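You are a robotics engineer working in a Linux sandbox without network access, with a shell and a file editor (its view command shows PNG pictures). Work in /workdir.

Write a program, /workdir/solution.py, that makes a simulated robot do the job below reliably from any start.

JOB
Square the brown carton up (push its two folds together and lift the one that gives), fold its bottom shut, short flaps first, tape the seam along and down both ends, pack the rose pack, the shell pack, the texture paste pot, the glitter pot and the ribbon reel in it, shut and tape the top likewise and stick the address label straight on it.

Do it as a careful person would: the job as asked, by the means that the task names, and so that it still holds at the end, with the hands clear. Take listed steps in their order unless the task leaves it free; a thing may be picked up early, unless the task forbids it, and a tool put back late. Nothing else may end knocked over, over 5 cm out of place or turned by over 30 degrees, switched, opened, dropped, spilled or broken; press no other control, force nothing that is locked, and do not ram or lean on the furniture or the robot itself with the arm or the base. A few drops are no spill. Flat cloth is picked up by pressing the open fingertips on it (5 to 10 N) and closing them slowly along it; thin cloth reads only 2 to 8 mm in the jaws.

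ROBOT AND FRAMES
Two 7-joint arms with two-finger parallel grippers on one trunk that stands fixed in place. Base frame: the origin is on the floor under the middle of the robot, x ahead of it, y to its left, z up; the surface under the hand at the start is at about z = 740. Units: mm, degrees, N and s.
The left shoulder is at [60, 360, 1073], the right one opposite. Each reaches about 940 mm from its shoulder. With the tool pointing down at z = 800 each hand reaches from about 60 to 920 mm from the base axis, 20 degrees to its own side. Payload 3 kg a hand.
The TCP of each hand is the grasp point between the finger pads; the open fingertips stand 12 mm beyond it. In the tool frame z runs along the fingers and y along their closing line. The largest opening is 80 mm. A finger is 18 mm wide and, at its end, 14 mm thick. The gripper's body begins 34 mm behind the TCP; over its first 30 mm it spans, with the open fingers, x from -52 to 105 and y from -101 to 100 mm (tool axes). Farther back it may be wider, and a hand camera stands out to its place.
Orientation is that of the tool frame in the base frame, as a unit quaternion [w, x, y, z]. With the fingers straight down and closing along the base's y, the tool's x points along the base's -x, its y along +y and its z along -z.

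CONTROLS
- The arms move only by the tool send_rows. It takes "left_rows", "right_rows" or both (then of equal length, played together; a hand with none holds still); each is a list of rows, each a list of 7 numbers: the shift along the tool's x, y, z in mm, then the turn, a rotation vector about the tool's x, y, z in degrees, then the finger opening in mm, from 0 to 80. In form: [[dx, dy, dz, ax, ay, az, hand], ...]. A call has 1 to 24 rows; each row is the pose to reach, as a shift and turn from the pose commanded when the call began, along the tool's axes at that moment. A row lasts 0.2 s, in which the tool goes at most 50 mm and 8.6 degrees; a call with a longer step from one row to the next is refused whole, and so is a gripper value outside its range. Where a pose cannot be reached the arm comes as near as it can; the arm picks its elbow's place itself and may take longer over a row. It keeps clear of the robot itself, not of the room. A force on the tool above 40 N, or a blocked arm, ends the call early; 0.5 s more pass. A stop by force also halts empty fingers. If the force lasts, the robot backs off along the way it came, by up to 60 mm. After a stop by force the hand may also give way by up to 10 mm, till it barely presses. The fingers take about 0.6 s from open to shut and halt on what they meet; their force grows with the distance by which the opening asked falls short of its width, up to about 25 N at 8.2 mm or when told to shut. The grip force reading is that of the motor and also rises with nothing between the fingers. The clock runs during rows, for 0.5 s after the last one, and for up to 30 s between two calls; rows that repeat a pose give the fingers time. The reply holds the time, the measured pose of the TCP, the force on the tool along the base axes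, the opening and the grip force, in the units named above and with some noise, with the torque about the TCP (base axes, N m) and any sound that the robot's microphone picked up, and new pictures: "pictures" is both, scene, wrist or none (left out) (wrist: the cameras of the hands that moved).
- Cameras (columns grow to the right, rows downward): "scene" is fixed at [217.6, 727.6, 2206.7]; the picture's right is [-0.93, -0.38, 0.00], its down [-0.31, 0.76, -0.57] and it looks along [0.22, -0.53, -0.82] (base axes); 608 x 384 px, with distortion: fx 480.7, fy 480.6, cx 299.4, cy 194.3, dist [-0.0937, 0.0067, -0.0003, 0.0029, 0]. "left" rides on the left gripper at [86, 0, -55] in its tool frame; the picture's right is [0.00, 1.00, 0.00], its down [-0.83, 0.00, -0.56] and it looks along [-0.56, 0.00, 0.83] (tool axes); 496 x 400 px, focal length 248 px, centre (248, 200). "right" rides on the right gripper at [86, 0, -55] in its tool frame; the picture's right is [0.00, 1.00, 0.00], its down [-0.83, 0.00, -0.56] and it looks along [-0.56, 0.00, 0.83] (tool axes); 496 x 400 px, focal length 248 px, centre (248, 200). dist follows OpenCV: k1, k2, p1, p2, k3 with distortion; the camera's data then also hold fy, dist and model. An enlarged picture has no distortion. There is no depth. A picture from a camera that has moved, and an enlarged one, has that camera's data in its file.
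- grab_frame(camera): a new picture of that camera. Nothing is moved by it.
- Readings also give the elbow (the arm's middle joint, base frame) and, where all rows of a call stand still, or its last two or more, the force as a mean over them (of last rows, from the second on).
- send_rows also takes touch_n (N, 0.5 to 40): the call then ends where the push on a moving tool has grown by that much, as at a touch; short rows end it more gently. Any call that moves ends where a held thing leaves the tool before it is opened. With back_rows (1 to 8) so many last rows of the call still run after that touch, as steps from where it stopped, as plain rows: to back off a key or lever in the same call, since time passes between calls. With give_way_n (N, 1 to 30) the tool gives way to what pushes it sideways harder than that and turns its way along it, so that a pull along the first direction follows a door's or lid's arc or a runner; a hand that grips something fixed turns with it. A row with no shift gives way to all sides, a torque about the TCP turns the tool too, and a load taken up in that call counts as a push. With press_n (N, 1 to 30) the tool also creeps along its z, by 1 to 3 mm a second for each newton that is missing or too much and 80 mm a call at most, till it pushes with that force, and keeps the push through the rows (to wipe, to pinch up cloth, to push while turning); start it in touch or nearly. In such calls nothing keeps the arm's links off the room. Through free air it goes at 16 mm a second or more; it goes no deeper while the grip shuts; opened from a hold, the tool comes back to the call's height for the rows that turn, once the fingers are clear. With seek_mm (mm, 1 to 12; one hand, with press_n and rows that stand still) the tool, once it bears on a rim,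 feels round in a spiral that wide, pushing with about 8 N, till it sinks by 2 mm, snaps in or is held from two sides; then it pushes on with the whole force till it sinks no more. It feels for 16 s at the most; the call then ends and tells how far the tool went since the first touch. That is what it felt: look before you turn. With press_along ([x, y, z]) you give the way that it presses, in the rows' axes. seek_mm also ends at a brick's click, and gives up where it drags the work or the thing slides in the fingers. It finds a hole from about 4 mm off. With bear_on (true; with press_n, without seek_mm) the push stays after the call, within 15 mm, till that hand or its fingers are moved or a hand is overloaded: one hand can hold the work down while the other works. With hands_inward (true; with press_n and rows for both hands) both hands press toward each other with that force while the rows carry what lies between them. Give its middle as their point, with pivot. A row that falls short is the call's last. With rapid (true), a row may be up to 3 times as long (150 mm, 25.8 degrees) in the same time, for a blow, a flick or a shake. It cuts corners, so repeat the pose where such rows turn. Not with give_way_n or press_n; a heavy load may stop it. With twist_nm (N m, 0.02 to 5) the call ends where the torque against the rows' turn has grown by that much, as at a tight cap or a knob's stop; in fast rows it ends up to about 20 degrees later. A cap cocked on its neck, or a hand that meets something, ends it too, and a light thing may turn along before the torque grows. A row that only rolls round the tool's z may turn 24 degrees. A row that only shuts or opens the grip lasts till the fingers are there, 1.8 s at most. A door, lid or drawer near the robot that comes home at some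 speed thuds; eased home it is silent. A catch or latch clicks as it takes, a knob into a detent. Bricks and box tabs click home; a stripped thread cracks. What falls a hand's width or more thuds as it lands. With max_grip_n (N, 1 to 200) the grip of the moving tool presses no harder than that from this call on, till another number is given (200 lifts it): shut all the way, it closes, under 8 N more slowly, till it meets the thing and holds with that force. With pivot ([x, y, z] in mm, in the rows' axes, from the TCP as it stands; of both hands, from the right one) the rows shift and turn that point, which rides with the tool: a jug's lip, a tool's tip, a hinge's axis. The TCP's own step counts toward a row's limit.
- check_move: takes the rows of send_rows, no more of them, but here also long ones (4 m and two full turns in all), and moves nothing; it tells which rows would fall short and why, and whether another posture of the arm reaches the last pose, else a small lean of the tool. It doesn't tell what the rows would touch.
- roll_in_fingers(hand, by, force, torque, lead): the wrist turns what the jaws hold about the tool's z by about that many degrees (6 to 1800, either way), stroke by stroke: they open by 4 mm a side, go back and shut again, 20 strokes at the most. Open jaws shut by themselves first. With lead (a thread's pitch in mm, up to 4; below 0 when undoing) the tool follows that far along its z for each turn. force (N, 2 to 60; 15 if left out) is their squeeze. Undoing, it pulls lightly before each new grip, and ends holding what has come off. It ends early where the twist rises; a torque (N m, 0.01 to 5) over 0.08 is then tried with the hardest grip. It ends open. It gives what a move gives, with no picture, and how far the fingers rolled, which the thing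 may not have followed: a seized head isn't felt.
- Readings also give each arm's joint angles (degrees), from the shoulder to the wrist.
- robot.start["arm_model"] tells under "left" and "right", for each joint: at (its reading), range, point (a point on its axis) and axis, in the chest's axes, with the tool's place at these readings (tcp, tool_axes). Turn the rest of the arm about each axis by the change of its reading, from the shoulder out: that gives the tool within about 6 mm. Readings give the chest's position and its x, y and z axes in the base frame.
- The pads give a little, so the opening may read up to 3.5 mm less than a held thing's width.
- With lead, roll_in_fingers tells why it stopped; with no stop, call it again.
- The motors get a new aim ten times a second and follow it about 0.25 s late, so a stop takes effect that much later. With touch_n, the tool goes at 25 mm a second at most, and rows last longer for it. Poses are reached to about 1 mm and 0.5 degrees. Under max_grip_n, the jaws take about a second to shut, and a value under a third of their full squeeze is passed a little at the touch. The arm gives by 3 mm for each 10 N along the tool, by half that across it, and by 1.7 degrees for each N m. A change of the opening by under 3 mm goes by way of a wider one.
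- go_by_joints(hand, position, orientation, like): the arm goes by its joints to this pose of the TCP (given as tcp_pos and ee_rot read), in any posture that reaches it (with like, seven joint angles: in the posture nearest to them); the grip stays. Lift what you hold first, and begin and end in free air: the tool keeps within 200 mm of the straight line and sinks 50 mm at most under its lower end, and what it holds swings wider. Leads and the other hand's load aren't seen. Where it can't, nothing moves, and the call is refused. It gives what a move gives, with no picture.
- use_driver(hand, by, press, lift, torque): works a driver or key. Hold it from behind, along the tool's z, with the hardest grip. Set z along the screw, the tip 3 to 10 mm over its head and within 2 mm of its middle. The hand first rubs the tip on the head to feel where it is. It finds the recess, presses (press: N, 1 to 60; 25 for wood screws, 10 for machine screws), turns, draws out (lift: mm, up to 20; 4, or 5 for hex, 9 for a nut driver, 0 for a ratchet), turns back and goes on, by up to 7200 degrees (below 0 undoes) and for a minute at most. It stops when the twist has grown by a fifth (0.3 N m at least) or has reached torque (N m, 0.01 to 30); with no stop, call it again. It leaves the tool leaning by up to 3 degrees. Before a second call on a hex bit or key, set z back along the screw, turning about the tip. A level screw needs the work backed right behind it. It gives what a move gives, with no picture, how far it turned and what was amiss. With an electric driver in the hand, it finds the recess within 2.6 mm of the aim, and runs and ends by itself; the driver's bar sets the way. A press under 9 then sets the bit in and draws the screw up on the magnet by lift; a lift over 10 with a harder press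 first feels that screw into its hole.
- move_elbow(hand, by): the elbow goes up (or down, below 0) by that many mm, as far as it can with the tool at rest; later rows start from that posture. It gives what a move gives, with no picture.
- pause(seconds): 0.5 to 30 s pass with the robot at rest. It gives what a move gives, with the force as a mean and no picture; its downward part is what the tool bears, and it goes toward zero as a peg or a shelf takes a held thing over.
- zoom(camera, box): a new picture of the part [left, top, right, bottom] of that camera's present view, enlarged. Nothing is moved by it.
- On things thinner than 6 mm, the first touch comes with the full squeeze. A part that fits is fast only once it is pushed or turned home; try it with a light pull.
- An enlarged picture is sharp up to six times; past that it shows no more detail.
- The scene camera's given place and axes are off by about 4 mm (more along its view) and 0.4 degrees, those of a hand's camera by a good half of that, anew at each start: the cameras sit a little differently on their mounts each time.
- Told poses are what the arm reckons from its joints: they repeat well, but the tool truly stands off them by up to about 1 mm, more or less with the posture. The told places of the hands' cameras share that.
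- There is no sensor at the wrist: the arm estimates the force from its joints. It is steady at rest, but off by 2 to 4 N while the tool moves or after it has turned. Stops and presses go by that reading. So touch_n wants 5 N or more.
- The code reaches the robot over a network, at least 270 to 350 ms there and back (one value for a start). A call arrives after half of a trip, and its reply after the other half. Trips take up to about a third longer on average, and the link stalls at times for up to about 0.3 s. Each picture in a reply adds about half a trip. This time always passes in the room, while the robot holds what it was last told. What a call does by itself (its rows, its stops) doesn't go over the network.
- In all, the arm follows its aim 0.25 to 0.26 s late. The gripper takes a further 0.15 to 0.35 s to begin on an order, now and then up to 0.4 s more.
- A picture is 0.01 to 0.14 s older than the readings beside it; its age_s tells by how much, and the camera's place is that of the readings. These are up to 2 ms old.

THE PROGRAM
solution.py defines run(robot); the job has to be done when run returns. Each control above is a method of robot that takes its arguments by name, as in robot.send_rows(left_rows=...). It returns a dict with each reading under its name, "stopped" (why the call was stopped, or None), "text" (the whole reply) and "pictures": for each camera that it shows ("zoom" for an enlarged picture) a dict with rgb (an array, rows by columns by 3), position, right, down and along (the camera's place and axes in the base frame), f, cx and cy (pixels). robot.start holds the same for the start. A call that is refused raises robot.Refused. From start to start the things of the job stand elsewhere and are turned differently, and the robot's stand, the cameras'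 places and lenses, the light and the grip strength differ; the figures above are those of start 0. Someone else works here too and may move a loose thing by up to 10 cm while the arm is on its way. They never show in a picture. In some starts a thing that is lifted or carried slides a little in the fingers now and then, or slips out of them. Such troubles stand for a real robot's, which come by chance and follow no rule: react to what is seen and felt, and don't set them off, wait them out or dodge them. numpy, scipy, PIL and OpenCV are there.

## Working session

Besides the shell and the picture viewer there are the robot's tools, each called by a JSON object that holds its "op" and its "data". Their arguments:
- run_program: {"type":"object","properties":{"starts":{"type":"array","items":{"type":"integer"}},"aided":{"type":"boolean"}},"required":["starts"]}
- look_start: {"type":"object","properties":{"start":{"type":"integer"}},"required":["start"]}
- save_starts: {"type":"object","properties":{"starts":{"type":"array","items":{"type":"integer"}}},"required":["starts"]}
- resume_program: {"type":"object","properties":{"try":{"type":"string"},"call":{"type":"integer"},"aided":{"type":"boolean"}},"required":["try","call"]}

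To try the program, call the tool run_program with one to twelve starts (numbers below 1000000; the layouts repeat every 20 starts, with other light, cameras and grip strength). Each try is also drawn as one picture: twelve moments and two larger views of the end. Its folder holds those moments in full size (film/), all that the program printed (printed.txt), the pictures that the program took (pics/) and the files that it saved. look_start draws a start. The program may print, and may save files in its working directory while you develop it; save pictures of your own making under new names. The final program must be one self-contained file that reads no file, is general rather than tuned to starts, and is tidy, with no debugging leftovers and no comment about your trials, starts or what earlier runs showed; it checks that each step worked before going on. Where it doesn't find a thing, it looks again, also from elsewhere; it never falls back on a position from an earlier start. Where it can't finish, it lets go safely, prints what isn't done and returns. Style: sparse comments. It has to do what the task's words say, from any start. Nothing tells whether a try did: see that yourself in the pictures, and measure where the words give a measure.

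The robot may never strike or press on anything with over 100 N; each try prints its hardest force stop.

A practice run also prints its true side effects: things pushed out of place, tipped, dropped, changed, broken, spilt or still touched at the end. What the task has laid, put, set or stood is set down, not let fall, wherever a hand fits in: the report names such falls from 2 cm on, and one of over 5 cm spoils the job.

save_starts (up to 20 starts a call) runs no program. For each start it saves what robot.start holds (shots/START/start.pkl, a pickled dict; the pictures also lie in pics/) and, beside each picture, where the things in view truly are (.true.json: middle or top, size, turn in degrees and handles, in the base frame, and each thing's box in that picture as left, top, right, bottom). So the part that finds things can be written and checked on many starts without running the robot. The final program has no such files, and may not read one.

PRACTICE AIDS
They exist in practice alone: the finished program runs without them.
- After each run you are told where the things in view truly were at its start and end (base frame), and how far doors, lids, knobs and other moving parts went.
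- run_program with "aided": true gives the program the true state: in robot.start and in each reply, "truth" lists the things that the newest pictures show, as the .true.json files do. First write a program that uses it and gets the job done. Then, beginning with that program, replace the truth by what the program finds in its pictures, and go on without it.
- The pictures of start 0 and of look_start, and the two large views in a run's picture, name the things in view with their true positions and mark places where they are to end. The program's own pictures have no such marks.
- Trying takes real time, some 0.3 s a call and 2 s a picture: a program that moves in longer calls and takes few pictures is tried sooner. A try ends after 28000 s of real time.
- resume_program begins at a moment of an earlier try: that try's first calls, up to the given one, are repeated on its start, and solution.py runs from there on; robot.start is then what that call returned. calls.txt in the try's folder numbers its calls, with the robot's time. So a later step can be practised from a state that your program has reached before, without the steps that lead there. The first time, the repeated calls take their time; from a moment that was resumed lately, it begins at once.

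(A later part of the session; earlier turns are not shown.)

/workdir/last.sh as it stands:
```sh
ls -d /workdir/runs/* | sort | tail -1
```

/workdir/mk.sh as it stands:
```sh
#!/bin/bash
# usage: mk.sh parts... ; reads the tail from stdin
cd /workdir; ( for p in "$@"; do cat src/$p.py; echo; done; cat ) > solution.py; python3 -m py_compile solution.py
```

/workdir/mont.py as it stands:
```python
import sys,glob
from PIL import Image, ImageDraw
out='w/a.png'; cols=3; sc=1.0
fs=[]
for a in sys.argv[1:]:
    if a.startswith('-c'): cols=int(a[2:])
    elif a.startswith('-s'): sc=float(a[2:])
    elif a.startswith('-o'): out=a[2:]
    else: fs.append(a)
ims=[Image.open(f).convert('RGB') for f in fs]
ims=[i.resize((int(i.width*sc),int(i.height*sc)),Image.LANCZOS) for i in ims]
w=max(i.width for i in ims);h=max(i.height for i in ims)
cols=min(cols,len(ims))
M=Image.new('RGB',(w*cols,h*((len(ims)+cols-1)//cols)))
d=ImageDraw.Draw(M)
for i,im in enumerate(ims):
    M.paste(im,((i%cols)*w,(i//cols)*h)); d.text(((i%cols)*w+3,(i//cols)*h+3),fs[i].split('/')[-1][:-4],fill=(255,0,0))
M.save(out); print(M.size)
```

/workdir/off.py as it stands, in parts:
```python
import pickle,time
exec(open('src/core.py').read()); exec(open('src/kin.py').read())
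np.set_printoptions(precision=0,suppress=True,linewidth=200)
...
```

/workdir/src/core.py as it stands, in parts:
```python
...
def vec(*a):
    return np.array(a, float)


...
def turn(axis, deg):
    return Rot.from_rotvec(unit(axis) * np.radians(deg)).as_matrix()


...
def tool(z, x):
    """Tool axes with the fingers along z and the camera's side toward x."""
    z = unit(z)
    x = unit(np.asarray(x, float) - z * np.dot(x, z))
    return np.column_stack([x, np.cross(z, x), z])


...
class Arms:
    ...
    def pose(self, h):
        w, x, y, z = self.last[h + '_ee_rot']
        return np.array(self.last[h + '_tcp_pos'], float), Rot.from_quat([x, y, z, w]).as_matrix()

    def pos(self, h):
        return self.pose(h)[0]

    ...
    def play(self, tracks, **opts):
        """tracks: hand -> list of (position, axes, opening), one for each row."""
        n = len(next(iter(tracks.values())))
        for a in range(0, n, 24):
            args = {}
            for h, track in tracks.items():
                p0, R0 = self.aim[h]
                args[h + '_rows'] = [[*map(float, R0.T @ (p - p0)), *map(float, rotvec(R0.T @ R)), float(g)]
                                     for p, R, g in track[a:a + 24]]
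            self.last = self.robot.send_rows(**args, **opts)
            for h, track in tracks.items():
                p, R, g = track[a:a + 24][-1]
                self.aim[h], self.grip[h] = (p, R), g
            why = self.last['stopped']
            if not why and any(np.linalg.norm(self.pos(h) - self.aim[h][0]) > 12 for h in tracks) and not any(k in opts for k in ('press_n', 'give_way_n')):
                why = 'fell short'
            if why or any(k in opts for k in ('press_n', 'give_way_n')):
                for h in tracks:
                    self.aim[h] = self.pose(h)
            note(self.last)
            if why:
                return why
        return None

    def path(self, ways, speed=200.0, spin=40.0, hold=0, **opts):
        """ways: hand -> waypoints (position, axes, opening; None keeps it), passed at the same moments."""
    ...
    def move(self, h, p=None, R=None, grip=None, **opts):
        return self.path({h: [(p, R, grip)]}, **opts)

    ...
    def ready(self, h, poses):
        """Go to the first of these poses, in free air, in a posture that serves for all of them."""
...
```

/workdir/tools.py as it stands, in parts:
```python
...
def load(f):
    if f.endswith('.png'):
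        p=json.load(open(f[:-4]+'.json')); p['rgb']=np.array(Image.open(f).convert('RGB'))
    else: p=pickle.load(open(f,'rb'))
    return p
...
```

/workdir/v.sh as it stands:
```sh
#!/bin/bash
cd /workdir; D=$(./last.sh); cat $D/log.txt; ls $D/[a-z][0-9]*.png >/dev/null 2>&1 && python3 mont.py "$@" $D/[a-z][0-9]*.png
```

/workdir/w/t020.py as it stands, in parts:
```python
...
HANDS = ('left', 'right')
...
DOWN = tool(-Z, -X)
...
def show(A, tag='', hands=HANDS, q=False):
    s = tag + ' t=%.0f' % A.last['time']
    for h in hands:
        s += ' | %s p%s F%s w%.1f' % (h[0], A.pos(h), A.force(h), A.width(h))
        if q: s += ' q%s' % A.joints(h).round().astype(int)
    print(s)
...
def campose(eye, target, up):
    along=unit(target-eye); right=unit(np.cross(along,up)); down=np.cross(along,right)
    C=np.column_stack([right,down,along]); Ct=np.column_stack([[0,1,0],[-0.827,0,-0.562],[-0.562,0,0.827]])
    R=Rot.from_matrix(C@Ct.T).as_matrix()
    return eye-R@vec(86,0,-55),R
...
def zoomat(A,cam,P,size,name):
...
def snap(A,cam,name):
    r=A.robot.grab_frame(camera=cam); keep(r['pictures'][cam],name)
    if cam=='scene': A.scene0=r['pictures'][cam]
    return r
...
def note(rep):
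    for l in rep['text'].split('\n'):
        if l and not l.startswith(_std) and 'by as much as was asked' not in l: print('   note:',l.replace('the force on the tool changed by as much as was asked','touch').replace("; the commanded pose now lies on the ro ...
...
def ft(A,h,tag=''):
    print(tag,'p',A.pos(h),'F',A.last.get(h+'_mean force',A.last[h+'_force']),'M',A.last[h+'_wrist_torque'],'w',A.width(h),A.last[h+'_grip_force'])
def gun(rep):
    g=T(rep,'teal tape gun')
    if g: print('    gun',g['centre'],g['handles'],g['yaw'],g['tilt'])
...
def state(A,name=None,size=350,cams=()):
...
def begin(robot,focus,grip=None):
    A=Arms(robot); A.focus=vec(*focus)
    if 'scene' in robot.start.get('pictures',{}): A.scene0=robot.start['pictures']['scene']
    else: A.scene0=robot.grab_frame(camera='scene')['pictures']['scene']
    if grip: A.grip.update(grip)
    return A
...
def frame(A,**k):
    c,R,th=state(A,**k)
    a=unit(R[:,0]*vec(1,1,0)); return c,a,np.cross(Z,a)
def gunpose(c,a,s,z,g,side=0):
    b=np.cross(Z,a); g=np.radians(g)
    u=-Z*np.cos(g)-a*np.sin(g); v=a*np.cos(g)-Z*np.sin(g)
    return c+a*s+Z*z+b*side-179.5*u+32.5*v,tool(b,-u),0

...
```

View /workdir/start0/pics/000_scene.png

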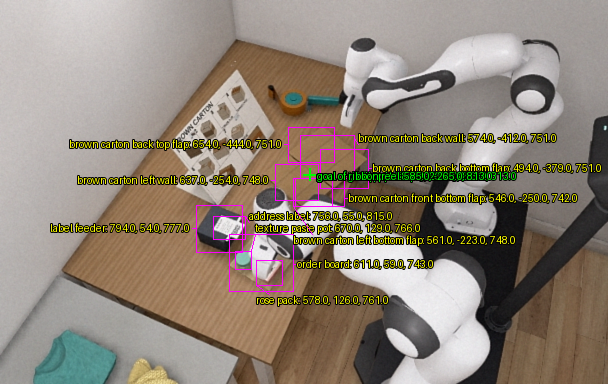

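```bash
cd /workdir; for r in 020 021 022 025; do echo "=== $r"; f=$(ls runs/${r}_*/solution.py 2>/dev/null || ls runs/${r}_*/*.py); awk '/^def run/{s=1} s' $f; done; cat runs/025_start5/log.txt; tail -12 runs/025_start5/calls.txt | cut -c1-200
```

```text
=== 020
def run(robot):
    A=begin(robot,(507,-298,880),{'left':0,'right':0})
    c,a,b=frame(A)
    u=turn(Z,-9)@X; g=vec(502,-633,769)+56*u; R=tool(-Z,-u)
    A.move('right',A.pos('right')+vec(0,-80,60),grip=60)
    A.ready('right',[(g+Z*150,R),(g,R)])
    A.move('right',g,R,speed=120); A.move('right',grip=0); A.move('right',g+Z*250,speed=120); ft(A,'right','gun')
    t=np.radians(25)
    RL=tool(-Z*np.cos(t)+a*np.sin(t),-a)
    P=lambda z,w:(c-a*75+Z*(50.7+1.75+z)-RL@vec(9,0,12),RL,w)
    A.ready('left',[P(110,80),P(0,30)]); show(A,q=1)
    A.path({'left':[P(70,80)]},hold=3); A.path({'left':[P(25,80)]},speed=60); ft(A,'left'); state(A)
    A.path({'left':[P(25,30)]},hold=2); ft(A,'left'); state(A)
    A.path({'left':[P(-5,30)]},speed=40,hold=2); ft(A,'left'); c,a,b=frame(A,name='a0')
    G=lambda *k:gunpose(c,a,*k)
    A.ready('right',[G(140,90,15,-200),G(140,0,15),G(0,64,0),G(-115,0,-55)]); show(A,q=1)
    A.path({'right':[G(140,90,15),G(135,2,15)]},speed=120); show(A,q=1); gun(snap(A,'scene','a1')); snap(A,'right','a2'); snap(A,'left','a3')
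=== 021
def run(robot):
    A=begin(robot,(507,-298,880),{'left':0,'right':0})
    ft(A,'right','shut')
    for k in range(8):
        A.move('right',A.aim['right'][0]+Z*24,speed=120); ft(A,'right',k); gun(snap(A,'right','a%d'%k))
=== 022
def run(robot):
    A=begin(robot,(507,-298,880),{'left':0,'right':0})
    c,a,b=frame(A)
    u=turn(Z,-9)@X; g=vec(502,-633,769)+56*u; R=tool(-Z,-u)
    A.move('right',A.pos('right')+vec(0,-80,60),grip=60)
    A.ready('right',[(g+Z*150,R),(g,R)])
    for k in range(3):
        A.move('right',g,R,60,speed=120); A.move('right',grip=0,hold=2); A.move('right',g+Z*250,speed=120); ft(A,'right','gun')
        if A.width('right')>15: break
        A.move('right',grip=60); gun(snap(A,'right','s'))
    t=np.radians(25)
    RL=tool(-Z*np.cos(t)+a*np.sin(t),-a)
    P=lambda z,w:(c-a*75+Z*(50.7+1.75+z)-RL@vec(9,0,12),RL,w)
    A.ready('left',[P(110,80),P(0,30)]); show(A,q=1)
    A.path({'left':[P(70,80)]},hold=3); A.path({'left':[P(25,80)]},speed=60); ft(A,'left'); state(A)
    A.path({'left':[P(25,30)]},hold=2); ft(A,'left'); state(A)
    A.path({'left':[P(-5,30)]},speed=40,hold=2); ft(A,'left'); c,a,b=frame(A,name='a0')
    G=lambda *k:gunpose(c,a,*k)
    A.ready('right',[G(140,90,15,-200),G(140,0,15),G(0,64,0),G(-115,0,-55)]); show(A,q=1)
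    A.path({'right':[G(140,90,15),G(135,2,15)]},speed=120); show(A,q=1); gun(snap(A,'scene','a1')); snap(A,'right','a2'); snap(A,'left','a3')
=== 025
def run(robot):
    A=begin(robot,(507,-298,880),{'left':30,'right':0})
    c,a,b=frame(A); h='right'
    def L(s,side,z,psi,tilt,w):
        ps,t=np.radians([psi,tilt]); back=-a*np.cos(ps)+b*np.sin(ps)
        R=tool(-Z*np.cos(t)-back*np.sin(t),back)
        return c+a*s+b*side+Z*(52.45+z)-R@vec(9,0,12),R,w
    A.path({'left':[L(-72,0,12,0,25,30),L(-72,0,12,40,40,40)]},speed=60,spin=30)
    A.path({'left':[L(-72,0,-7,40,40,40)]},speed=40,hold=2); ft(A,'left'); show(A,q=1)
    c,a,b=frame(A)
    G=lambda *k:gunpose(c,a,*k)
    def go(tag,*ws,pic=None):
        why=A.path({h:[G(*w) for w in ws]},speed=50,spin=20,hold=2); ft(A,h,tag)
        if pic: r=zoomat(A,'scene',c+Z*50,400,pic); gun(r); state(A); show(A,q=1)
    go('press',(111,2,12))
    go('up',(111,50,12))
    go('corner',*[(102+r*np.cos(t),50.5+r*np.sin(t),g) for t,r,g in ((.4,10,5),(.8,11,-10),(1.2,11.5,-25),(1.57,11.5,-35))])
    go('top',(80,61.4,-35)); go('top',(55,61.4,-35),pic='a0')
    A.path({'left':[L(-72,0,15,40,40,40),L(-50,55,15,65,40,60),L(0,55,15,90,40,60)]},speed=100)
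    A.path({'left':[L(0,55,-7,90,40,60)]},speed=40,hold=2); ft(A,'left'); state(A)
    go('top',(0,61.4,-40)); go('top',(-50,61.4,-45)); go('top',(-100,61.4,-50),pic='a1')
    go('corner',*[(-102-r*np.sin(t),50.5+r*np.cos(t),g) for t,r,g in ((.4,11,-55),(.8,10,-60),(1.2,10.5,-65),(1.57,11,-70))])
    go('down',(-113,35,-70)); go('down',(-113,20,-70)); go('down',(-113,2,-70),pic='a2')
    for g in (-60,-50,-45,-40,-35): go('cut%d'%g,(-114,2,g))
    carton [514.5 -283.5 861.2] az 7.7 bottom dir [0. 0. 100.] th 90 kb=90 lb=90 rb=90 fb=90
   note: left hand out of reach, approached as far as the arm can: row 2 (row 2: the arm would meet the other arm; short by 6.0 mm and 0.0 degrees)
 p [442.5 -296.1 928. ] F [4.5, 1.0, 27.27] M [0.09, -0.11, 0.59] w 38.7 0.0
 t=263 | l p[442.5 -296.1 928. ] F[4.5 0.6 27.4] w38.7 q[53 44 15 78 -42 58 95] | r p[726. -255. 1028.6] F[-0.7 5. 1.3] w21.9 q[-12 43 3 84 78 102 68]
    carton [514. -283.5 861.7] az 7.6 bottom dir [-0. 0. 100.] th 90 kb=90 lb=90 rb=90 fb=90
press p [693.4 -260. 1033.4] F [2.41, 7.5, -0.68] M [-0.84, -0.67, -0.28] w 21.9 29.0
up p [692.8 -259.8 1080.9] F [1.63, 3.76, 0.91] M [-1.19, -0.62, -0.35] w 21.9 29.5
   note: heard: rip, rip
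corner p [539.8 -281.7 1090. ] F [3.42, 2.32, 2.96] M [-0.69, -0.57, -0.17] w 21.9 28.7
   note: heard: rip
top p [517.5 -283.5 1091.2] F [2.05, 3.54, 6.52] M [-0.6, -0.56, -0.05] w 21.9 28.8
   note: heard: rip
top p [494.6 -287.6 1090.9] F [6.88, 2.72, 8.02] M [-0.91, -0.57, 0.11] w 21.9 29.3
    gun [531.0, -283.0, 1070.0] [[463.0, -293.0, 1135.0]] 9.0 90
    carton [514.2 -283.3 861.3] az 7.7 bottom dir [-0. -0. 100.] th 90 kb=90 lb=90 rb=90 fb=90
 t=277 | l p[442. -295.9 927.8] F[2.4 0.7 28. ] w39.0 q[54 44 15 79 -44 57 96] | r p[494.6 -287.6 1090.9] F[6.2 2.7 8.1] w21.9 q[-20 5 1 132 69 109 4]
   note: heard: rip
 p [505.8 -227.4 927.8] F [-6.14, 4.33, 10.05] M [-0.14, 0.55, 0.34] w 60.9 1.7
    carton [527.5 -296. 861.1] az 1.2 bottom dir [0. 0. 100.] th 90 kb=90 lb=90 rb=90 fb=90 kt=-6
   note: heard: rip
top p [424.4 -296.6 1082.9] F [2.12, 2.99, 8.87] M [-0.74, -0.68, -0.08] w 21.9 29.0
   note: heard: rip
top p [361.2 -305.7 1074.3] F [1.94, 1.51, 9.1] M [-0.98, -0.64, -0.18] w 21.9 28.7
   note: heard: rip
top p [299.3 -313.7 1062.6] F [1.16, 3.73, -0.76] M [-0.94, 0.2, -0.16] w 21.9 28.5
    gun [339.0, -308.0, 1051.0] [[258.0, -320.0, 1098.0]] 8.0 90
    carton [528.6 -296. 861.2] az 1.3 bottom dir [0. -0. 100.] th 90 kb=90 lb=90 rb=90 fb=90 kt=-6
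 t=292 | l p[507.4 -227.5 928.1] F[-2.3 4.6 10.1] w60.6 q[0 55 55 103 -50 14 -7] | r p[299.3 -313.7 1062.6] F[2. 3.2 -0.5] w21.9 q[-27 -17 -9 161 52 113 -20]
   note: the right upper arm leant on something, up to 10 N
corner p [247.2 -321.8 1003.4] F [5.45, -0.57, 2.04] M [-0.87, 0.57, -0.22] w 23.1 29.7
   note: the right upper arm leant on something, up to 5 N
down p [245.5 -320.9 987.7] F [-0.46, 1.45, 0.67] M [-0.97, 0.23, -0.32] w 23.1 29.5
down p [245.7 -320.7 973.3] F [-1.64, 1.94, 0.61] M [-0.96, 0.26, -0.35] w 23.1 29.0
down p [246.1 -320.4 954.8] F [0.07, 0.68, -0.43] M [-0.93, 0.27, -0.25] w 23.1 29.7
    gun [288.0, -314.0, 954.0] [[198.0, -330.0, 977.0]] 10.0 91
    carton [529. -296. 861.1] az 1.1 bottom dir [0. -0. 100.] th 90 kb=90 lb=90 rb=90 fb=90 kt=-6
 t=302 | l p[507.8 -227.3 928.2] F[-1.5 4.4 9.5] w60.6 q[0 55 55 103 -50 14 -7] | r p[246.1 -320.4 954.8] F[0. 0.6 -0.3] w23.1 q[-27 0 -14 165 43 101 -60]
cut-60 p [263.4 -318.8 980.6] F [-1.25, 2.63, -3.22] M [-0.61, 0.32, -0.55] w 23.1 29.5
cut-50 p [285.8 -315.8 1003.8] F [0.17, 1.26, -0.23] M [-1.06, 0.22, -0.45] w 23.1 29.0
cut-45 p [298. -314. 1012.8] F [-1.34, 2.77, -0.01] M [-1.05, 0.13, -0.45] w 23.1 28.1
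cut-40 p [311. -312.4 1021.7] F [-1.51, 2.74, 0.73] M [-1.13, 0.2, -0.56] w 23.1 29.0
cut-35 p [325.7 -310.2 1028.4] F [-1.68, 3.6, 0.06] M [-1.16, 0.14, -0.55] w 23.1 28.8
175 292.9 s grab_frame
176 296.5 s send_rows
177 298.1 s send_rows
178 299.8 s send_rows
179 301.5 s send_rows
180 301.8 s zoom
181 302.4 s grab_frame
182 304.6 s send_rows
183 306.6 s send_rows
184 308.3 s send_rows
185 309.9 s send_rows
186 311.6 s send_rows
```

```bash
cd /workdir; ls w | head -50; ls runs/025_start5 runs/002_start1 runs/003_start5 runs/004_start5 | tr '\n' ' '
```

```text
a.png
b.png
m_left0.png
m_left1.png
m_right0.png
m_right1.png
m_scene0.png
m_scene1.png
t020.py
runs/002_start1: pics  runs/003_start5: calls.txt film film.png pics printed.txt solution.py  runs/004_start5: calls.txt film film.png pics printed.txt solution.py  runs/025_start5: a0.pkl a0.png a1.pkl a1.png a2.pkl a2.png calls.txt film film.png log.txt pics printed.txt solution.py 
```

```bash
cd /workdir; python3 - <<'E'
s=open('src/core.py').read()
old=s[s.index("            why = self.last['stopped']"):s.index("            note(self.last)")]
new='''            why = self.last['stopped'] or ('out of reach' in self.last['text'] and 'out of reach')
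            if why or 'press_n' in opts:
                for h in tracks:
                    self.aim[h] = self.pose(h)
'''
s=s.replace(old,new)
open('src/core.py','w').write(s)
E
./mk.sh core kin dbg <<'E'
def run(robot):
    A=begin(robot,(507,-298,880),{'left':50,'right':0})
    c,a,b=frame(A)
    def push(h,phi,gap=0,r=55,tilt=45,s=0):
        n=b*(1 if h=='right' else -1)
        f=np.radians(phi); t=np.radians(tilt); R=tool(-Z*np.cos(t)+n*np.sin(t),-n)
        along=n*np.sin(f)+Z*np.cos(f); out=-n*np.cos(f)+Z*np.sin(f)
        p=c+a*s-n*71.75+Z*50.7+along*r+out*(1.75+gap+9*abs(R[:,0]@out))
        return p-R[:,2]*12,R,0
    A.move('right',A.pos('right')+Z*60)
    A.move('right',c-b*180+Z*200)
    A.ready('right',[push('right',0,60),push('right',0),push('right',90)])
    P=lambda z:(c+b*36+Z*(46.7+1.75+12+z),tool(-Z,b),80)
    A.ready('left',[P(110),P(0)])
    A.path({'left':[P(50)]}); A.path({'left':[P(-10)]},speed=60,hold=1); ft(A,'left'); c,a,b=frame(A)
    A.path({'right':[push('right',0,8)]})
    A.path({'right':[push('right',p,r=55-p/9) for p in range(0,90,12)]},speed=50,hold=1); ft(A,'right'); state(A)
    A.path({'left':[P(90),(P(90)[0]+b*110,push('left',0)[1],0),push('left',0,40),push('left',0,8)]}); state(A)
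    A.path({'left':[push('left',p,r=55-p/9) for p in range(0,90,11)]},speed=50,hold=1); ft(A,'left'); c,a,b=frame(A,name='a0')
    def L(s,side,z,psi,tilt,w):
        ps,t=np.radians([psi,tilt]); back=-a*np.cos(ps)+b*np.sin(ps)
        R=tool(-Z*np.cos(t)-back*np.sin(t),back)
        return c+a*s+b*side+Z*(52.45+z)-R@vec(9,0,12),R,w
    A.path({'left':[push('left',60,3,50),push('left',40,5,52),L(-30,40,75,70,40,80),L(-72,12,65,40,40,80)]},speed=120); state(A)
    A.path({'left':[L(-72,6,30,40,40,80),L(-72,0,-6,40,40,60)]},speed=50,hold=1); ft(A,'left'); state(A,'a1')
    A.path({'right':[push('right',90,100,20)]}); ft(A,'left'); c,a,b=frame(A,name='a2')
    u=turn(Z,-9)@X; g=vec(502,-633,769)+56*u; R=tool(-Z,-u)
    A.ready('right',[(g+Z*200,R),(g,R)])
    A.move('right',g,R,60,speed=120); A.move('right',grip=0,hold=2); A.move('right',g+Z*250,speed=120); ft(A,'right','gun')
    G=lambda *k:gunpose(c,a,*k); h='right'
    A.ready('right',[G(140,90,0,-200),G(140,0,0),G(0,64,-35),G(-115,0,-55)])
    A.path({'right':[G(140,90,0),G(130,0,0)]},speed=120)
    def go(tag,*ws,pic=None):
        why=A.path({h:[G(*w) for w in ws]},speed=50,spin=20,hold=2); ft(A,h,tag)
        if pic: r=zoomat(A,'scene',c+Z*50,400,pic); gun(r); state(A); show(A,q=1)
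    go('press',(111,0,0))
    go('up',(111,50,0))
    go('corner',*[(102+r*np.cos(t),50.5+r*np.sin(t),g) for t,r,g in ((.4,10,-5),(.8,11,-15),(1.2,11.5,-25),(1.57,11.5,-30))])
    go('top',(80,61.4,-30),(55,61.4,-30),pic='a3')
    A.path({'left':[L(-72,0,20,40,40,60),L(-50,55,20,65,40,60),L(0,58,20,90,40,60)]},speed=100)
    A.path({'left':[L(0,58,-7,90,40,60)]},speed=40,hold=2); ft(A,'left'); state(A)
    go('top',(0,61.4,-35),(-50,61.4,-40),(-102,61.4,-45),pic='a4')
    go('corner',*[(-102-r*np.sin(t),50.5+r*np.cos(t),g) for t,r,g in ((.4,11,-48),(.8,10,-50),(1.2,10,-52),(1.57,10,-52))])
    go('down',(-112,25,-52)); go('down',(-112,-5,-52),pic='a5')
    for g in (-45,-40,-35,-30,-25): go('cut%d'%g,(-113-max(0,g+35)*0.4,-5,g))
    for s in (125,140,160,190): go('away%d'%s,(-s,-5+(s-115)/2,-25))
    go('away',(-190,120,-25))
    A.path({'left':[L(0,58,100,90,40,60)]}); state(A,'a6')
E
```

```text
(no output)
```

{"op": "resume_program", "data": {"try": "016_start5", "call": 92, "aided": true}}

```text
start 5: the program ran to its end; ended at 280 s after 57 calls; force stops 0; side effects: ck gun is still touched; picture: runs/028_start5/film.png
truly, at the start (base frame, mm): rose pack middle [539.0, 110.0, 761.0], turned 93.0 degrees; brown carton inside top [452.0, -285.0, 813.0], turned -84.0 degrees; shell pack middle [532.0, 230.0, 759.0], turned 93.0 degrees; texture paste pot middle [450.0, 86.0, 766.0], turned 93.0 degrees; glitter pot middle [446.0, 166.0, 765.0], turned 93.0 degrees; ribbon reel middle [441.0, 246.0, 759.0], turned 93.0 degrees; address label middle [682.0, 38.0, 815.0], turned -81.0 degrees; brown carton back top flap middle [596.0, -412.0, 751.0], turned to 0.0 degrees (shut 90.0, open 0.0); brown carton back wall middle [510.0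, -420.0, 751.0], turned to 178.0 degrees (shut 90.0, open 0.0); label feeder middle [720.0, 44.0, 777.0], turned -81.0 degrees; brown carton back bottom flap middle [424.0, -428.0, 751.0], turned to 0.0 degrees (shut 90.0, open 0.0); brown carton front top flap middle [583.0, -272.0, 742.0], turned to 0.0 degrees (shut 90.0, open 0.0); brown carton left top flap middle [576.0, -243.0, 748.0], turned to 0.0 degrees (shut 90.0, open 0.0); brown carton left wall middle [494.0, -251.0, 748.0], turned to 2.0 degrees (shut 90.0, open 0.0); teal tape gun middle [597.0, -630.0, 769.0], turned -9.0 degrees; brown carton front bottom flap middle [411.0, -289.0, 742.0], turned to 0.0 degrees (shut 90.0, open 0.0)
truly, at the end (base frame, mm): brown carton middle [523.0, -364.0, 861.0], turned 12.0 degrees; rose pack middle [539.0, 110.0, 761.0], turned 93.0 degrees; brown carton inside top [508.0, -293.0, 906.0], turned 12.0 degrees; shell pack middle [532.0, 230.0, 759.0], turned 93.0 degrees; texture paste pot middle [450.0, 86.0, 766.0], turned 93.0 degrees; glitter pot middle [446.0, 166.0, 765.0], turned 93.0 degrees; ribbon reel middle [441.0, 246.0, 759.0], turned 93.0 degrees; address label middle [682.0, 38.0, 815.0], turned -81.0 degrees; teal tape gun middle [308.0, -334.0, 1130.0], turned 10.0 degrees; brown carton back bottom flap middle [505.0, -257.0, 912.0], turned to 90.2 degrees (shut 90.0, open 0.0); brown carton right bottom flap middle [575.0, -278.0, 908.0], turned to 89.9 degrees (shut 90.0, open 0.0); brown carton left bottom flap middle [446.0, -307.0, 908.0], turned to 89.9 degrees (shut 90.0, open 0.0); brown carton front bottom flap middle [516.0, -329.0, 912.0], turned to 90.2 degrees (shut 90.0, open 0.0); brown carton back wall middle [498.0, -222.0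, 861.0], turned to 91.9 degrees (shut 90.0, open 0.0); brown carton right wall middle [610.0, -272.0, 861.0], turned to 88.1 degrees (shut 90.0, open 0.0); brown carton left wall middle [411.0, -313.0, 861.0], turned to 88.1 degrees (shut 90.0, open 0.0)
truly, parts that move: brown carton back top flap turns from 90 (shut) to 0 (open) degrees: 0 at the start, -0.6 to 1.6 on the way, -0.4 at the end; brown carton back wall turns from 90 (shut) to 0 (open) degrees: 178 at the start, 91.9 to 178 on the way, 91.9 at the end; brown carton back bottom flap turns from 90 (shut) to 0 (open) degrees: 0 at the start, -1.5 to 90.3 on the way, 90.2 at the end; brown carton front top flap turns from 90 (shut) to 0 (open) degrees: 0 at the start, 0 to 3 on the way, 3 at the end; brown carton left top flap turns from 90 (shut) to 0 (open) degrees: 0 at the start, 0 to 0 on the way, 0 at the end; brown carton left wall turns from 90 (shut) to 0 (open) degrees: 2 at the start, 2 to 88.1 on the way, 88.1 at the end; brown carton front bottom flap turns from 90 (shut) to 0 (open) degrees: 0 at the start, -1.5 to 90.3 on the way, 90.2 at the end; brown carton left bottom flap turns from 90 (shut) to 0 (open) degrees: 54.9 at the start, 54.9 to 98.9 on the way, 89.9 at the end
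```

```bash
cd /workdir; ./v.sh -c4 -s0.6
```

```text
    carton [506.2 -291.5 861.2] az 9.8 bottom dir [0. 0. 100.] th 87 lb=55 rb=55
 p [501.4 -255.9 915.5] F [1.7, -1.6, 4.5] M [0.24, -0.13, 0.16] w 79.8 0.1
    carton [511.4 -290.3 861.3] az 9.2 bottom dir [-0. 0. 100.] th 87 lb=99 rb=97
 p [517.7 -324.9 935.4] F [0.1, -0.4, 9.1] M [0.26, 0.01, -0.2] w 0.0 21.0
    carton [511.5 -290.5 861.2] az 9.3 bottom dir [0. -0. 100.] th 87 lb=98 rb=96 fb=81
    carton [511.2 -291.4 861.2] az 9.1 bottom dir [0. 0. 100.] th 87 lb=89 rb=89 fb=82 ft=2
 p [506.9 -257.3 935.9] F [2.8, -0.6, 7.2] M [-0.31, 0.27, 0.2] w 0.0 22.8
    carton [511. -290.4 861.2] az 9.1 bottom dir [0. 0. 100.] th 87 kb=80 lb=89 rb=89 fb=81
    carton [511.2 -291.4 861.2] az 9.1 bottom dir [0. 0. 100.] th 87 kb=41 lb=89 rb=89 fb=82 ft=2
 p [441.3 -301.8 928.6] F [1.8, 2.5, 11.5] M [-0.07, -0.06, 0.24] w 59.7 0.0
    carton [509.2 -293.9 861.2] az 10.5 bottom dir [-0. -0. 100.] th 88 kb=90 lb=90 rb=90 fb=90 ft=3
 p [441.3 -301.8 928.4] F [2.3, 2.1, 10.9] M [-0.04, -0.06, 0.27] w 59.7 0.1
    carton [509.2 -294.1 861.2] az 10.6 bottom dir [-0. -0. 100.] th 88 kb=90 lb=90 rb=90 fb=90
gun p [556.9 -641.3 1017.4] F [0.0, 3.0, -3.2] M [-0.69, 0.37, -0.07] w 21.9 29.2
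   jump right [-27. 52. -0. 56. 77. 126. 68.] 14 6
press p [650.5 -267.2 1041.9] F [4.82, 4.65, -1.28] M [-0.71, -0.91, -0.22] w 21.9 28.9
   note: heard: rip
up p [650.7 -267.8 1092.2] F [3.31, 5.72, -1.01] M [-0.73, -0.73, -0.3] w 21.9 28.4
   note: heard: rip
corner p [549.5 -286.5 1097.3] F [2.82, 3.2, 4.42] M [-0.63, -0.75, -0.27] w 21.9 29.4
   note: heard: rip
top p [502.3 -295. 1098.8] F [2.24, 1.33, 7.14] M [-0.71, -0.46, -0.2] w 21.9 29.1
    gun [537.0, -291.0, 1073.0] [[476.0, -302.0, 1145.0]] 11.0 90
    carton [508. -294.8 861.2] az 10.6 bottom dir [-0. -0. 100.] th 88 kb=90 lb=90 rb=90 fb=90
 t=239 | l p[440. -302.8 928.6] F[0.6 1.2 10. ] w60.0 q[86 41 -30 100 -22 11 58] | r p[502.3 -295. 1098.8] F[2.2 1.3 7.4] w21.9 q[-19 7 0 128 68 111 11]
 p [498.9 -237.3 928.3] F [1.08, 3.19, 9.7] M [-0.27, 0.36, 0.15] w 60.0 0.1
    carton [508. -294.7 861.1] az 10.6 bottom dir [0. -0. 100.] th 88 kb=90 lb=90 rb=90 fb=90
   note: heard: rip, rip, rip
top p [306.5 -331.3 1076.4] F [0.42, 2.79, 5.95] M [-0.74, -0.49, -0.4] w 21.9 29.0
    gun [347.0, -326.0, 1061.0] [[269.0, -340.0, 1114.0]] 11.0 90
    carton [508. -294.2 861.1] az 10.5 bottom dir [0. 0. 100.] th 88 kb=90 lb=90 rb=90 fb=90
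 t=251 | l p[498.8 -237.1 928.4] F[-0.2 3.5 9.7] w60.0 q[11 46 44 106 -29 6 -15] | r p[306.5 -331.3 1076.4] F[0.3 3. 5.9] w21.9 q[-27 -15 -10 156 49 116 -15]
   note: heard: rip
corner p [278.4 -337.1 1050.2] F [-3.85, 3.8, 0.34] M [-1.0, 0.57, -0.33] w 21.9 29.1
down p [278.3 -336.6 1024.5] F [-2.59, 2.16, 1.36] M [-1.1, 0.52, -0.1] w 21.9 29.4
down p [278.5 -336.7 995. ] F [-5.11, 2.65, 0.17] M [-0.99, 0.6, -0.46] w 21.9 29.0
    gun [320.0, -331.0, 983.0] [[238.0, -346.0, 1029.0]] 11.0 90
    carton [508. -294.3 861.1] az 10.6 bottom dir [0. 0. 100.] th 88 kb=90 lb=90 rb=90 fb=90
 t=259 | l p[499. -237.2 928.4] F[-0.8 3.4 9.7] w60.0 q[11 46 44 106 -29 6 -15] | r p[278.5 -336.7 995. ] F[-5.3 2.9 0.4] w21.9 q[-27 -4 -12 159 43 108 -33]
cut-45 p [294.9 -334.1 1008.6] F [-4.34, 0.84, -0.07] M [-1.05, 0.61, -0.61] w 21.9 28.7
   note: heard: snap
cut-40 p [307.5 -331.1 1016.6] F [-6.93, 1.74, 0.22] M [-1.1, 0.66, -0.78] w 21.9 29.2
cut-35 p [321.5 -328.9 1025.7] F [-8.17, 1.26, 3.51] M [-1.25, 0.55, -0.68] w 21.9 28.9
cut-30 p [333.1 -326.6 1032.2] F [-11.04, 0.8, 6.25] M [-1.28, 0.65, -0.5] w 21.9 29.1
cut-25 p [345.5 -324.1 1037.9] F [-13.56, 0.41, 11.28] M [-1.42, 0.69, -0.6] w 22.5 29.0
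away125 p [340.1 -325. 1040. ] F [-0.63, 3.03, 0.54] M [-0.98, 0.02, -0.32] w 22.5 29.1
away140 p [325.6 -327.7 1047.5] F [0.27, 3.42, 0.7] M [-1.02, 0.01, -0.23] w 22.5 28.7
away160 p [306.3 -331.8 1057.8] F [0.16, 2.16, -1.71] M [-0.84, 0.09, -0.29] w 22.5 29.1
away190 p [277. -337.5 1073.2] F [1.03, 5.07, -0.62] M [-0.88, 0.06, -0.17] w 22.5 29.0
away p [277.3 -337.4 1160.5] F [-0.24, 3.42, -1.17] M [-0.85, 0.06, -0.33] w 22.5 28.9
    carton [510.5 -292.9 861.1] az 11.7 bottom dir [0. 0. 100.] th 88 kb=90 lb=90 rb=90 fb=90
(1456, 460)
```

View /workdir/w/a.png

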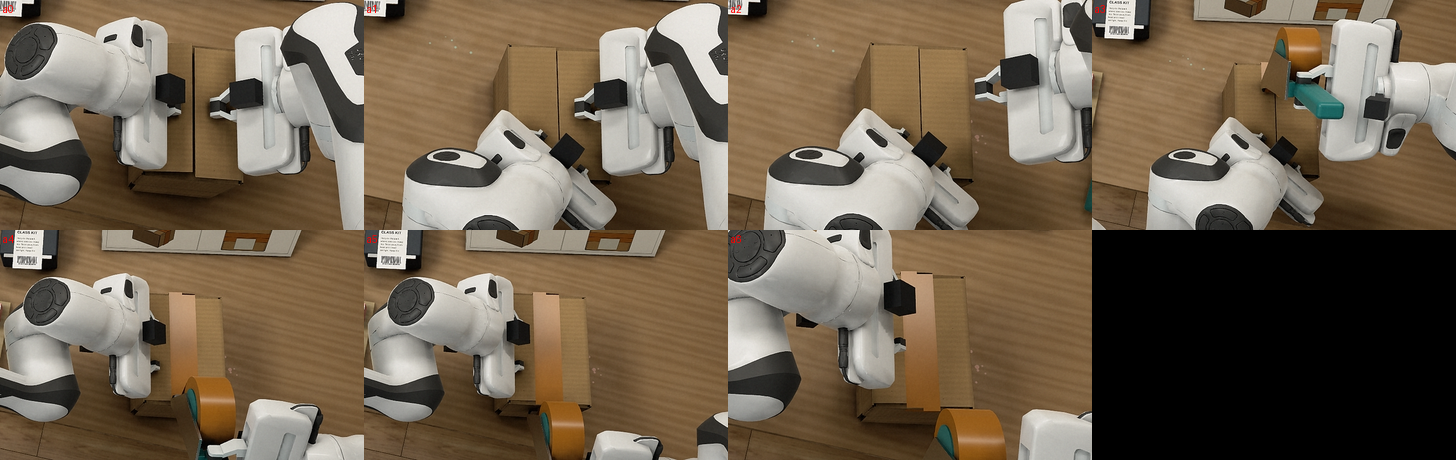

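```bash
cd /workdir; tail -32 runs/028_start5/calls.txt | tr '\n' ';'; python3 - <<'E'
from tools import *
p=load('runs/028_start5/a6.pkl'); im=np.asarray(p['rgb'])
Image.fromarray(cv2.resize(im[250:384,200:440],None,fx=4,fy=4,interpolation=cv2.INTER_CUBIC)).save('w/a.png')
E
```

```text
118 222.1 s send_rows;119 225.8 s go_by_joints;120 229.4 s send_rows;121 231.1 s send_rows;122 233.2 s send_rows;123 236.8 s send_rows;124 239.3 s send_rows;125 239.6 s zoom;126 240.2 s grab_frame;127 243.2 s send_rows;128 245.3 s send_rows;129 245.6 s grab_frame;130 251.2 s send_rows;131 251.7 s zoom;132 252.3 s grab_frame;133 255.1 s send_rows;134 256.9 s send_rows;135 258.8 s send_rows;136 259.1 s zoom;137 259.7 s grab_frame;138 261.7 s send_rows;139 263.4 s send_rows;140 265.0 s send_rows;141 266.6 s send_rows;142 268.3 s send_rows;143 269.7 s send_rows;144 271.4 s send_rows;145 273.3 s send_rows;146 275.3 s send_rows;147 278.4 s send_rows;148 279.8 s send_rows;149 280.1 s zoom;
```

View /workdir/w/a.png

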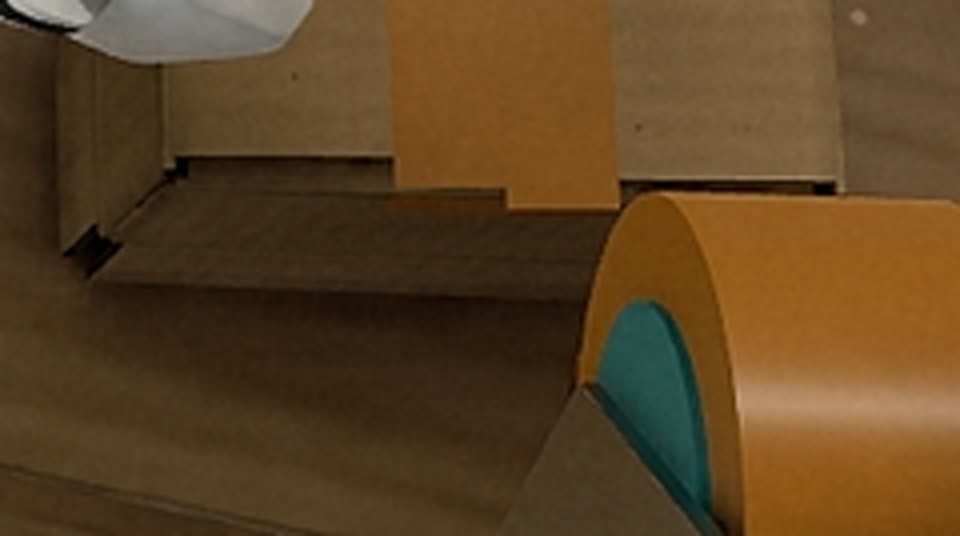

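```bash
cd /workdir; ./mk.sh core kin dbg <<'E'
def roll(A,p0,p1,e,half,a0,lift):
    """e: from the left hand to the right one; top goes away from the robot."""
    def P(h,a,gap,p):
        n=e*(1 if h=='left' else -1); ps=np.radians(27); Q=turn(-e,a)
        R=Q@tool(n*np.cos(ps)-Z*np.sin(ps),Z)
        return p-n*(half+gap)-R@vec(9,0,12),R,50
    a1=a0+90
    for h in HANDS: A.ready(h,[P(h,0,50,p0+Z*120),P(h,a0,20,p0),P(h,a1,0,p1)])
    A.path({h:[P(h,a0,25,p0+Z*30),P(h,a0,15,p0)] for h in HANDS},speed=150); show(A,q=1)
    A.path({h:[P(h,a0,-3.5,p0)] for h in HANDS},speed=25,hold=2); show(A)
    top=lambda p:vec(p[0],p[1],740+lift)
    A.path({h:[P(h,a0,-3.5,top(p0))]+[P(h,a0+90*t,-3.5,top(p0+(p1-p0)*t)) for t in np.linspace(0,1,7)[1:]]+[P(h,a1,-3.5,p1+Z*10)] for h in HANDS},speed=100,spin=25,hold=1); show(A,q=1)
    A.path({h:[P(h,a1,-3.5,p1)] for h in HANDS},speed=25,hold=1); show(A)
    A.path({h:[P(h,a1,15,p1),P(h,a1/2,40,p1+Z*60),P(h,0,50,p1+Z*140)] for h in HANDS},speed=150)
def run(robot):
    A=begin(robot,(507,-298,880),{'left':60,'right':0})
    c,a,b=frame(A)
    u=turn(Z,-9)@X; g=vec(502,-633,769)+56*u; R=tool(-Z,-u)
    A.move('left',c+b*250+Z*250,DOWN)
    A.move('right',A.pos('right')+vec(120,-150,0))
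    A.ready('right',[(g+Z*250,R),(g,R)])
    A.move('right',g+Z*25,speed=150); gun(snap(A,'right','s')); A.move('right',g-Z*5,touch_n=7); ft(A,'right'); A.move('right',grip=60,hold=2); A.move('right',g+Z*250); gun(snap(A,'right','s'))
    p,R=campose(c-a*230-b*60+Z*160,c-a*100,Z)
    R=tool(-Z,-a); p=c-a*160+Z*130
    A.move('right',g+Z*300); A.ready('right',[(p+Z*80,R)]); A.move('right',p); zoomat(A,'right',c-a*100,200,'a0')
    A.move('right',p+Z*100)
    roll(A,c,vec(c[0],c[1],740+103.5),-b,73.5,-45,170)
    c,R,th=state(A,'a1'); 
    p0=c-a*22
    roll(A,p0,vec(c[0]+40,c[1]+60,740+52.45+22),-b,73.5,-60,140)
    c,R,th=state(A,'a2'); 
    A.move('right',A.pos('right')+Z*100); A.move('left',A.pos('left')+Z*100+b*100)
    R=tool(-Z,-a); p=c-a*200+Z*130
    A.ready('right',[(p+Z*120,R)]); A.move('right',p); zoomat(A,'right',c-a*100,200,'a3'); A.move('right',p+Z*150)
E
```

```text
(no output)
```

{"op": "resume_program", "data": {"try": "028_start5", "call": 149, "aided": true}}

```text
start 5: the program ran to its end; ended at 358 s after 39 calls; force stops 0; side effects: none; picture: runs/029_start5/film.png
truly, at the start (base frame, mm): rose pack middle [539.0, 110.0, 761.0], turned 93.0 degrees; brown carton inside top [452.0, -285.0, 813.0], turned -84.0 degrees; shell pack middle [532.0, 230.0, 759.0], turned 93.0 degrees; texture paste pot middle [450.0, 86.0, 766.0], turned 93.0 degrees; glitter pot middle [446.0, 166.0, 765.0], turned 93.0 degrees; ribbon reel middle [441.0, 246.0, 759.0], turned 93.0 degrees; address label middle [682.0, 38.0, 815.0], turned -81.0 degrees; brown carton back top flap middle [596.0, -412.0, 751.0], turned to 0.0 degrees (shut 90.0, open 0.0); brown carton back wall middle [510.0, -420.0, 751.0], turned to 178.0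 degrees (shut 90.0, open 0.0); label feeder middle [720.0, 44.0, 777.0], turned -81.0 degrees; brown carton back bottom flap middle [424.0, -428.0, 751.0], turned to 0.0 degrees (shut 90.0, open 0.0); brown carton front top flap middle [583.0, -272.0, 742.0], turned to 0.0 degrees (shut 90.0, open 0.0); brown carton left top flap middle [576.0, -243.0, 748.0], turned to 0.0 degrees (shut 90.0, open 0.0); brown carton left wall middle [494.0, -251.0, 748.0], turned to 2.0 degrees (shut 90.0, open 0.0); teal tape gun middle [597.0, -630.0, 769.0], turned -9.0 degrees; brown carton front bottom flap middle [411.0, -289.0, 742.0], turned to 0.0 degrees (shut 90.0, open 0.0)
truly, at the end (base frame, mm): brown carton middle [535.0, -310.0, 861.0], turned 12.0 degrees; rose pack middle [539.0, 110.0, 761.0], turned 93.0 degrees; brown carton inside top [520.0, -240.0, 906.0], turned 12.0 degrees; shell pack middle [532.0, 230.0, 759.0], turned 93.0 degrees; texture paste pot middle [450.0, 86.0, 766.0], turned 93.0 degrees; glitter pot middle [446.0, 166.0, 765.0], turned 93.0 degrees; ribbon reel middle [441.0, 246.0, 759.0], turned 93.0 degrees; address label middle [682.0, 38.0, 815.0], turned -81.0 degrees; brown carton back bottom flap middle [517.0, -203.0, 912.0], turned to 90.2 degrees (shut 90.0, open 0.0); brown carton back wall middle [509.0, -168.0, 861.0], turned to 91.9 degrees (shut 90.0, open 0.0); brown carton left bottom flap middle [458.0, -254.0, 908.0], turned to 89.8 degrees (shut 90.0, open 0.0); brown carton right bottom flap middle [587.0, -224.0, 908.0], turned to 89.8 degrees (shut 90.0, open 0.0); brown carton left wall middle [423.0, -260.0, 861.0], turned to 88.1 degrees (shut 90.0, open 0.0); brown carton front bottom flap middle [528.0, -275.0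, 912.0], turned to 90.2 degrees (shut 90.0, open 0.0); brown carton right wall middle [622.0, -218.0, 861.0], turned to 88.1 degrees (shut 90.0, open 0.0); brown carton back top flap middle [509.0, -169.0, 775.0], turned to 1.5 degrees (shut 90.0, open 0.0)
truly, parts that move: brown carton back top flap turns from 90 (shut) to 0 (open) degrees: 0 at the start, -0.6 to 1.7 on the way, 1.5 at the end; brown carton back wall turns from 90 (shut) to 0 (open) degrees: 178 at the start, 91.9 to 178 on the way, 91.9 at the end; brown carton back bottom flap turns from 90 (shut) to 0 (open) degrees: 0 at the start, -1.5 to 90.3 on the way, 90.2 at the end; brown carton front top flap turns from 90 (shut) to 0 (open) degrees: 0 at the start, -1.6 to 2.2 on the way, -1.3 at the end; brown carton left top flap turns from 90 (shut) to 0 (open) degrees: 0 at the start, 0 to 0 on the way, 0 at the end; brown carton left wall turns from 90 (shut) to 0 (open) degrees: 2 at the start, 2 to 88.1 on the way, 88.1 at the end; brown carton front bottom flap turns from 90 (shut) to 0 (open) degrees: 0 at the start, -1.5 to 90.3 on the way, 90.2 at the end; brown carton left bottom flap turns from 90 (shut) to 0 (open) degrees: 54.9 at the start, 54.9 to 98.9 on the way, 89.8 at the end
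```

```bash
cd /workdir; ./v.sh -c4 -s0.7
```

```text
    carton [510.5 -292.9 861.1] az 11.7 bottom dir [0. 0. 100.] th 88 kb=90 lb=90 rb=90 fb=90
    gun [600.0, -629.0, 795.0] [[505.0, -632.0, 797.0]] -9.0 1
 p [558.7 -640.7 766.9] F [-1.3, -1.1, 0.7] M [0.33, -0.06, -0.02] w 21.9 28.7
    gun [601.0, -630.0, 769.0] [[506.0, -633.0, 769.0]] -9.0 0
   jump left [50. 18. -1. 118. 119. 30. 43.] -8 -8
   note: left hand out of reach, approached as far as the arm can: row 6 (row 6: joint 5 at its end (1 is at the shoulder); short by 6.0 mm and 3.0 degrees)
 t=319 | l p[490.3 -179.2 895.5] F[0.9 0.7 2.1] w50.1 q[78 33 -28 115 163 38 -20] | r p[535.5 -402. 889.6] F[-1.5 0.8 0.6] w49.8 q[-22 24 -5 127 66 84 -21]
   note: left hand out of reach, approached as far as the arm can: row 3 (row 3: joint 5 at its end (1 is at the shoulder); short by 4.0 mm and 1.0 degrees)
 t=321 | l p[491.3 -186.3 888.5] F[0.8 0.8 3.4] w50.1 | r p[533.8 -393.3 880.5] F[-0.8 -0.1 0.9] w49.8
   note: left hand out of reach, approached as far as the arm can: row 1 (row 1: joint 5 at its end (1 is at the shoulder); short by 4.0 mm and 1.0 degrees)
 t=323 | l p[492.5 -195.1 895.2] F[0.3 1.7 1.5] w50.1 q[91 41 -42 112 164 39 -10] | r p[531.1 -385.1 894.2] F[-1.7 0.1 0. ] w49.8 q[-21 22 -4 130 68 82 -22]
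 t=326 | l p[493.5 -206. 843.8] F[-2.6 7. 8.3] w49.2 | r p[526.9 -380.2 843.6] F[-1.1 -6.2 9.8] w50.1
    carton [511.6 -292.5 861.2] az 11.8 bottom dir [-0. 0. 100.] th 88 kb=90 lb=90 rb=90 fb=90
   jump left [39. 17. 13. 119. 122. 27. 39.] -27 -29
   note: left hand out of reach, approached as far as the arm can: row 6 (row 6: joint 5 at its end (1 is at the shoulder); short by 10.0 mm and 6.0 degrees)
 t=335 | l p[467. -177.6 920.9] F[1.3 0.9 1.9] w50.1 q[68 26 -16 117 164 33 -25] | r p[516.5 -413.8 911.7] F[0.2 -2.4 2.4] w49.8 q[-23 20 -6 130 64 86 -21]
   note: left hand out of reach, approached as far as the arm can: row 3 (row 3: joint 5 at its end (1 is at the shoulder); short by 6.0 mm and 2.0 degrees)
 t=336 | l p[468. -181.5 914.8] F[0.7 1.2 1.5] w50.1 | r p[515.3 -407.1 901.8] F[0.4 -0.6 2.9] w49.8
   note: left hand out of reach, approached as far as the arm can: row 1 (row 1: joint 5 at its end (1 is at the shoulder); short by 12.0 mm and 4.0 degrees)
 t=338 | l p[468.7 -182.2 913.4] F[1.3 1.6 1.5] w50.1 q[108 44 -56 119 164 41 2] | r p[513.9 -400.3 895.9] F[-0.2 -0.5 3. ] w49.8 q[-23 22 -5 132 68 85 -29]
 t=345 | l p[534.1 -146.3 813.4] F[-2.6 4.7 7.7] w49.8 | r p[568.2 -320.3 814.2] F[-2.1 -7.4 8.6] w50.1
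    carton [522.1 -239. 861.3] az 12.1 bottom dir [0. 0. 100.] th 88 kb=90 lb=90 rb=90 fb=90
(1700, 280)
```

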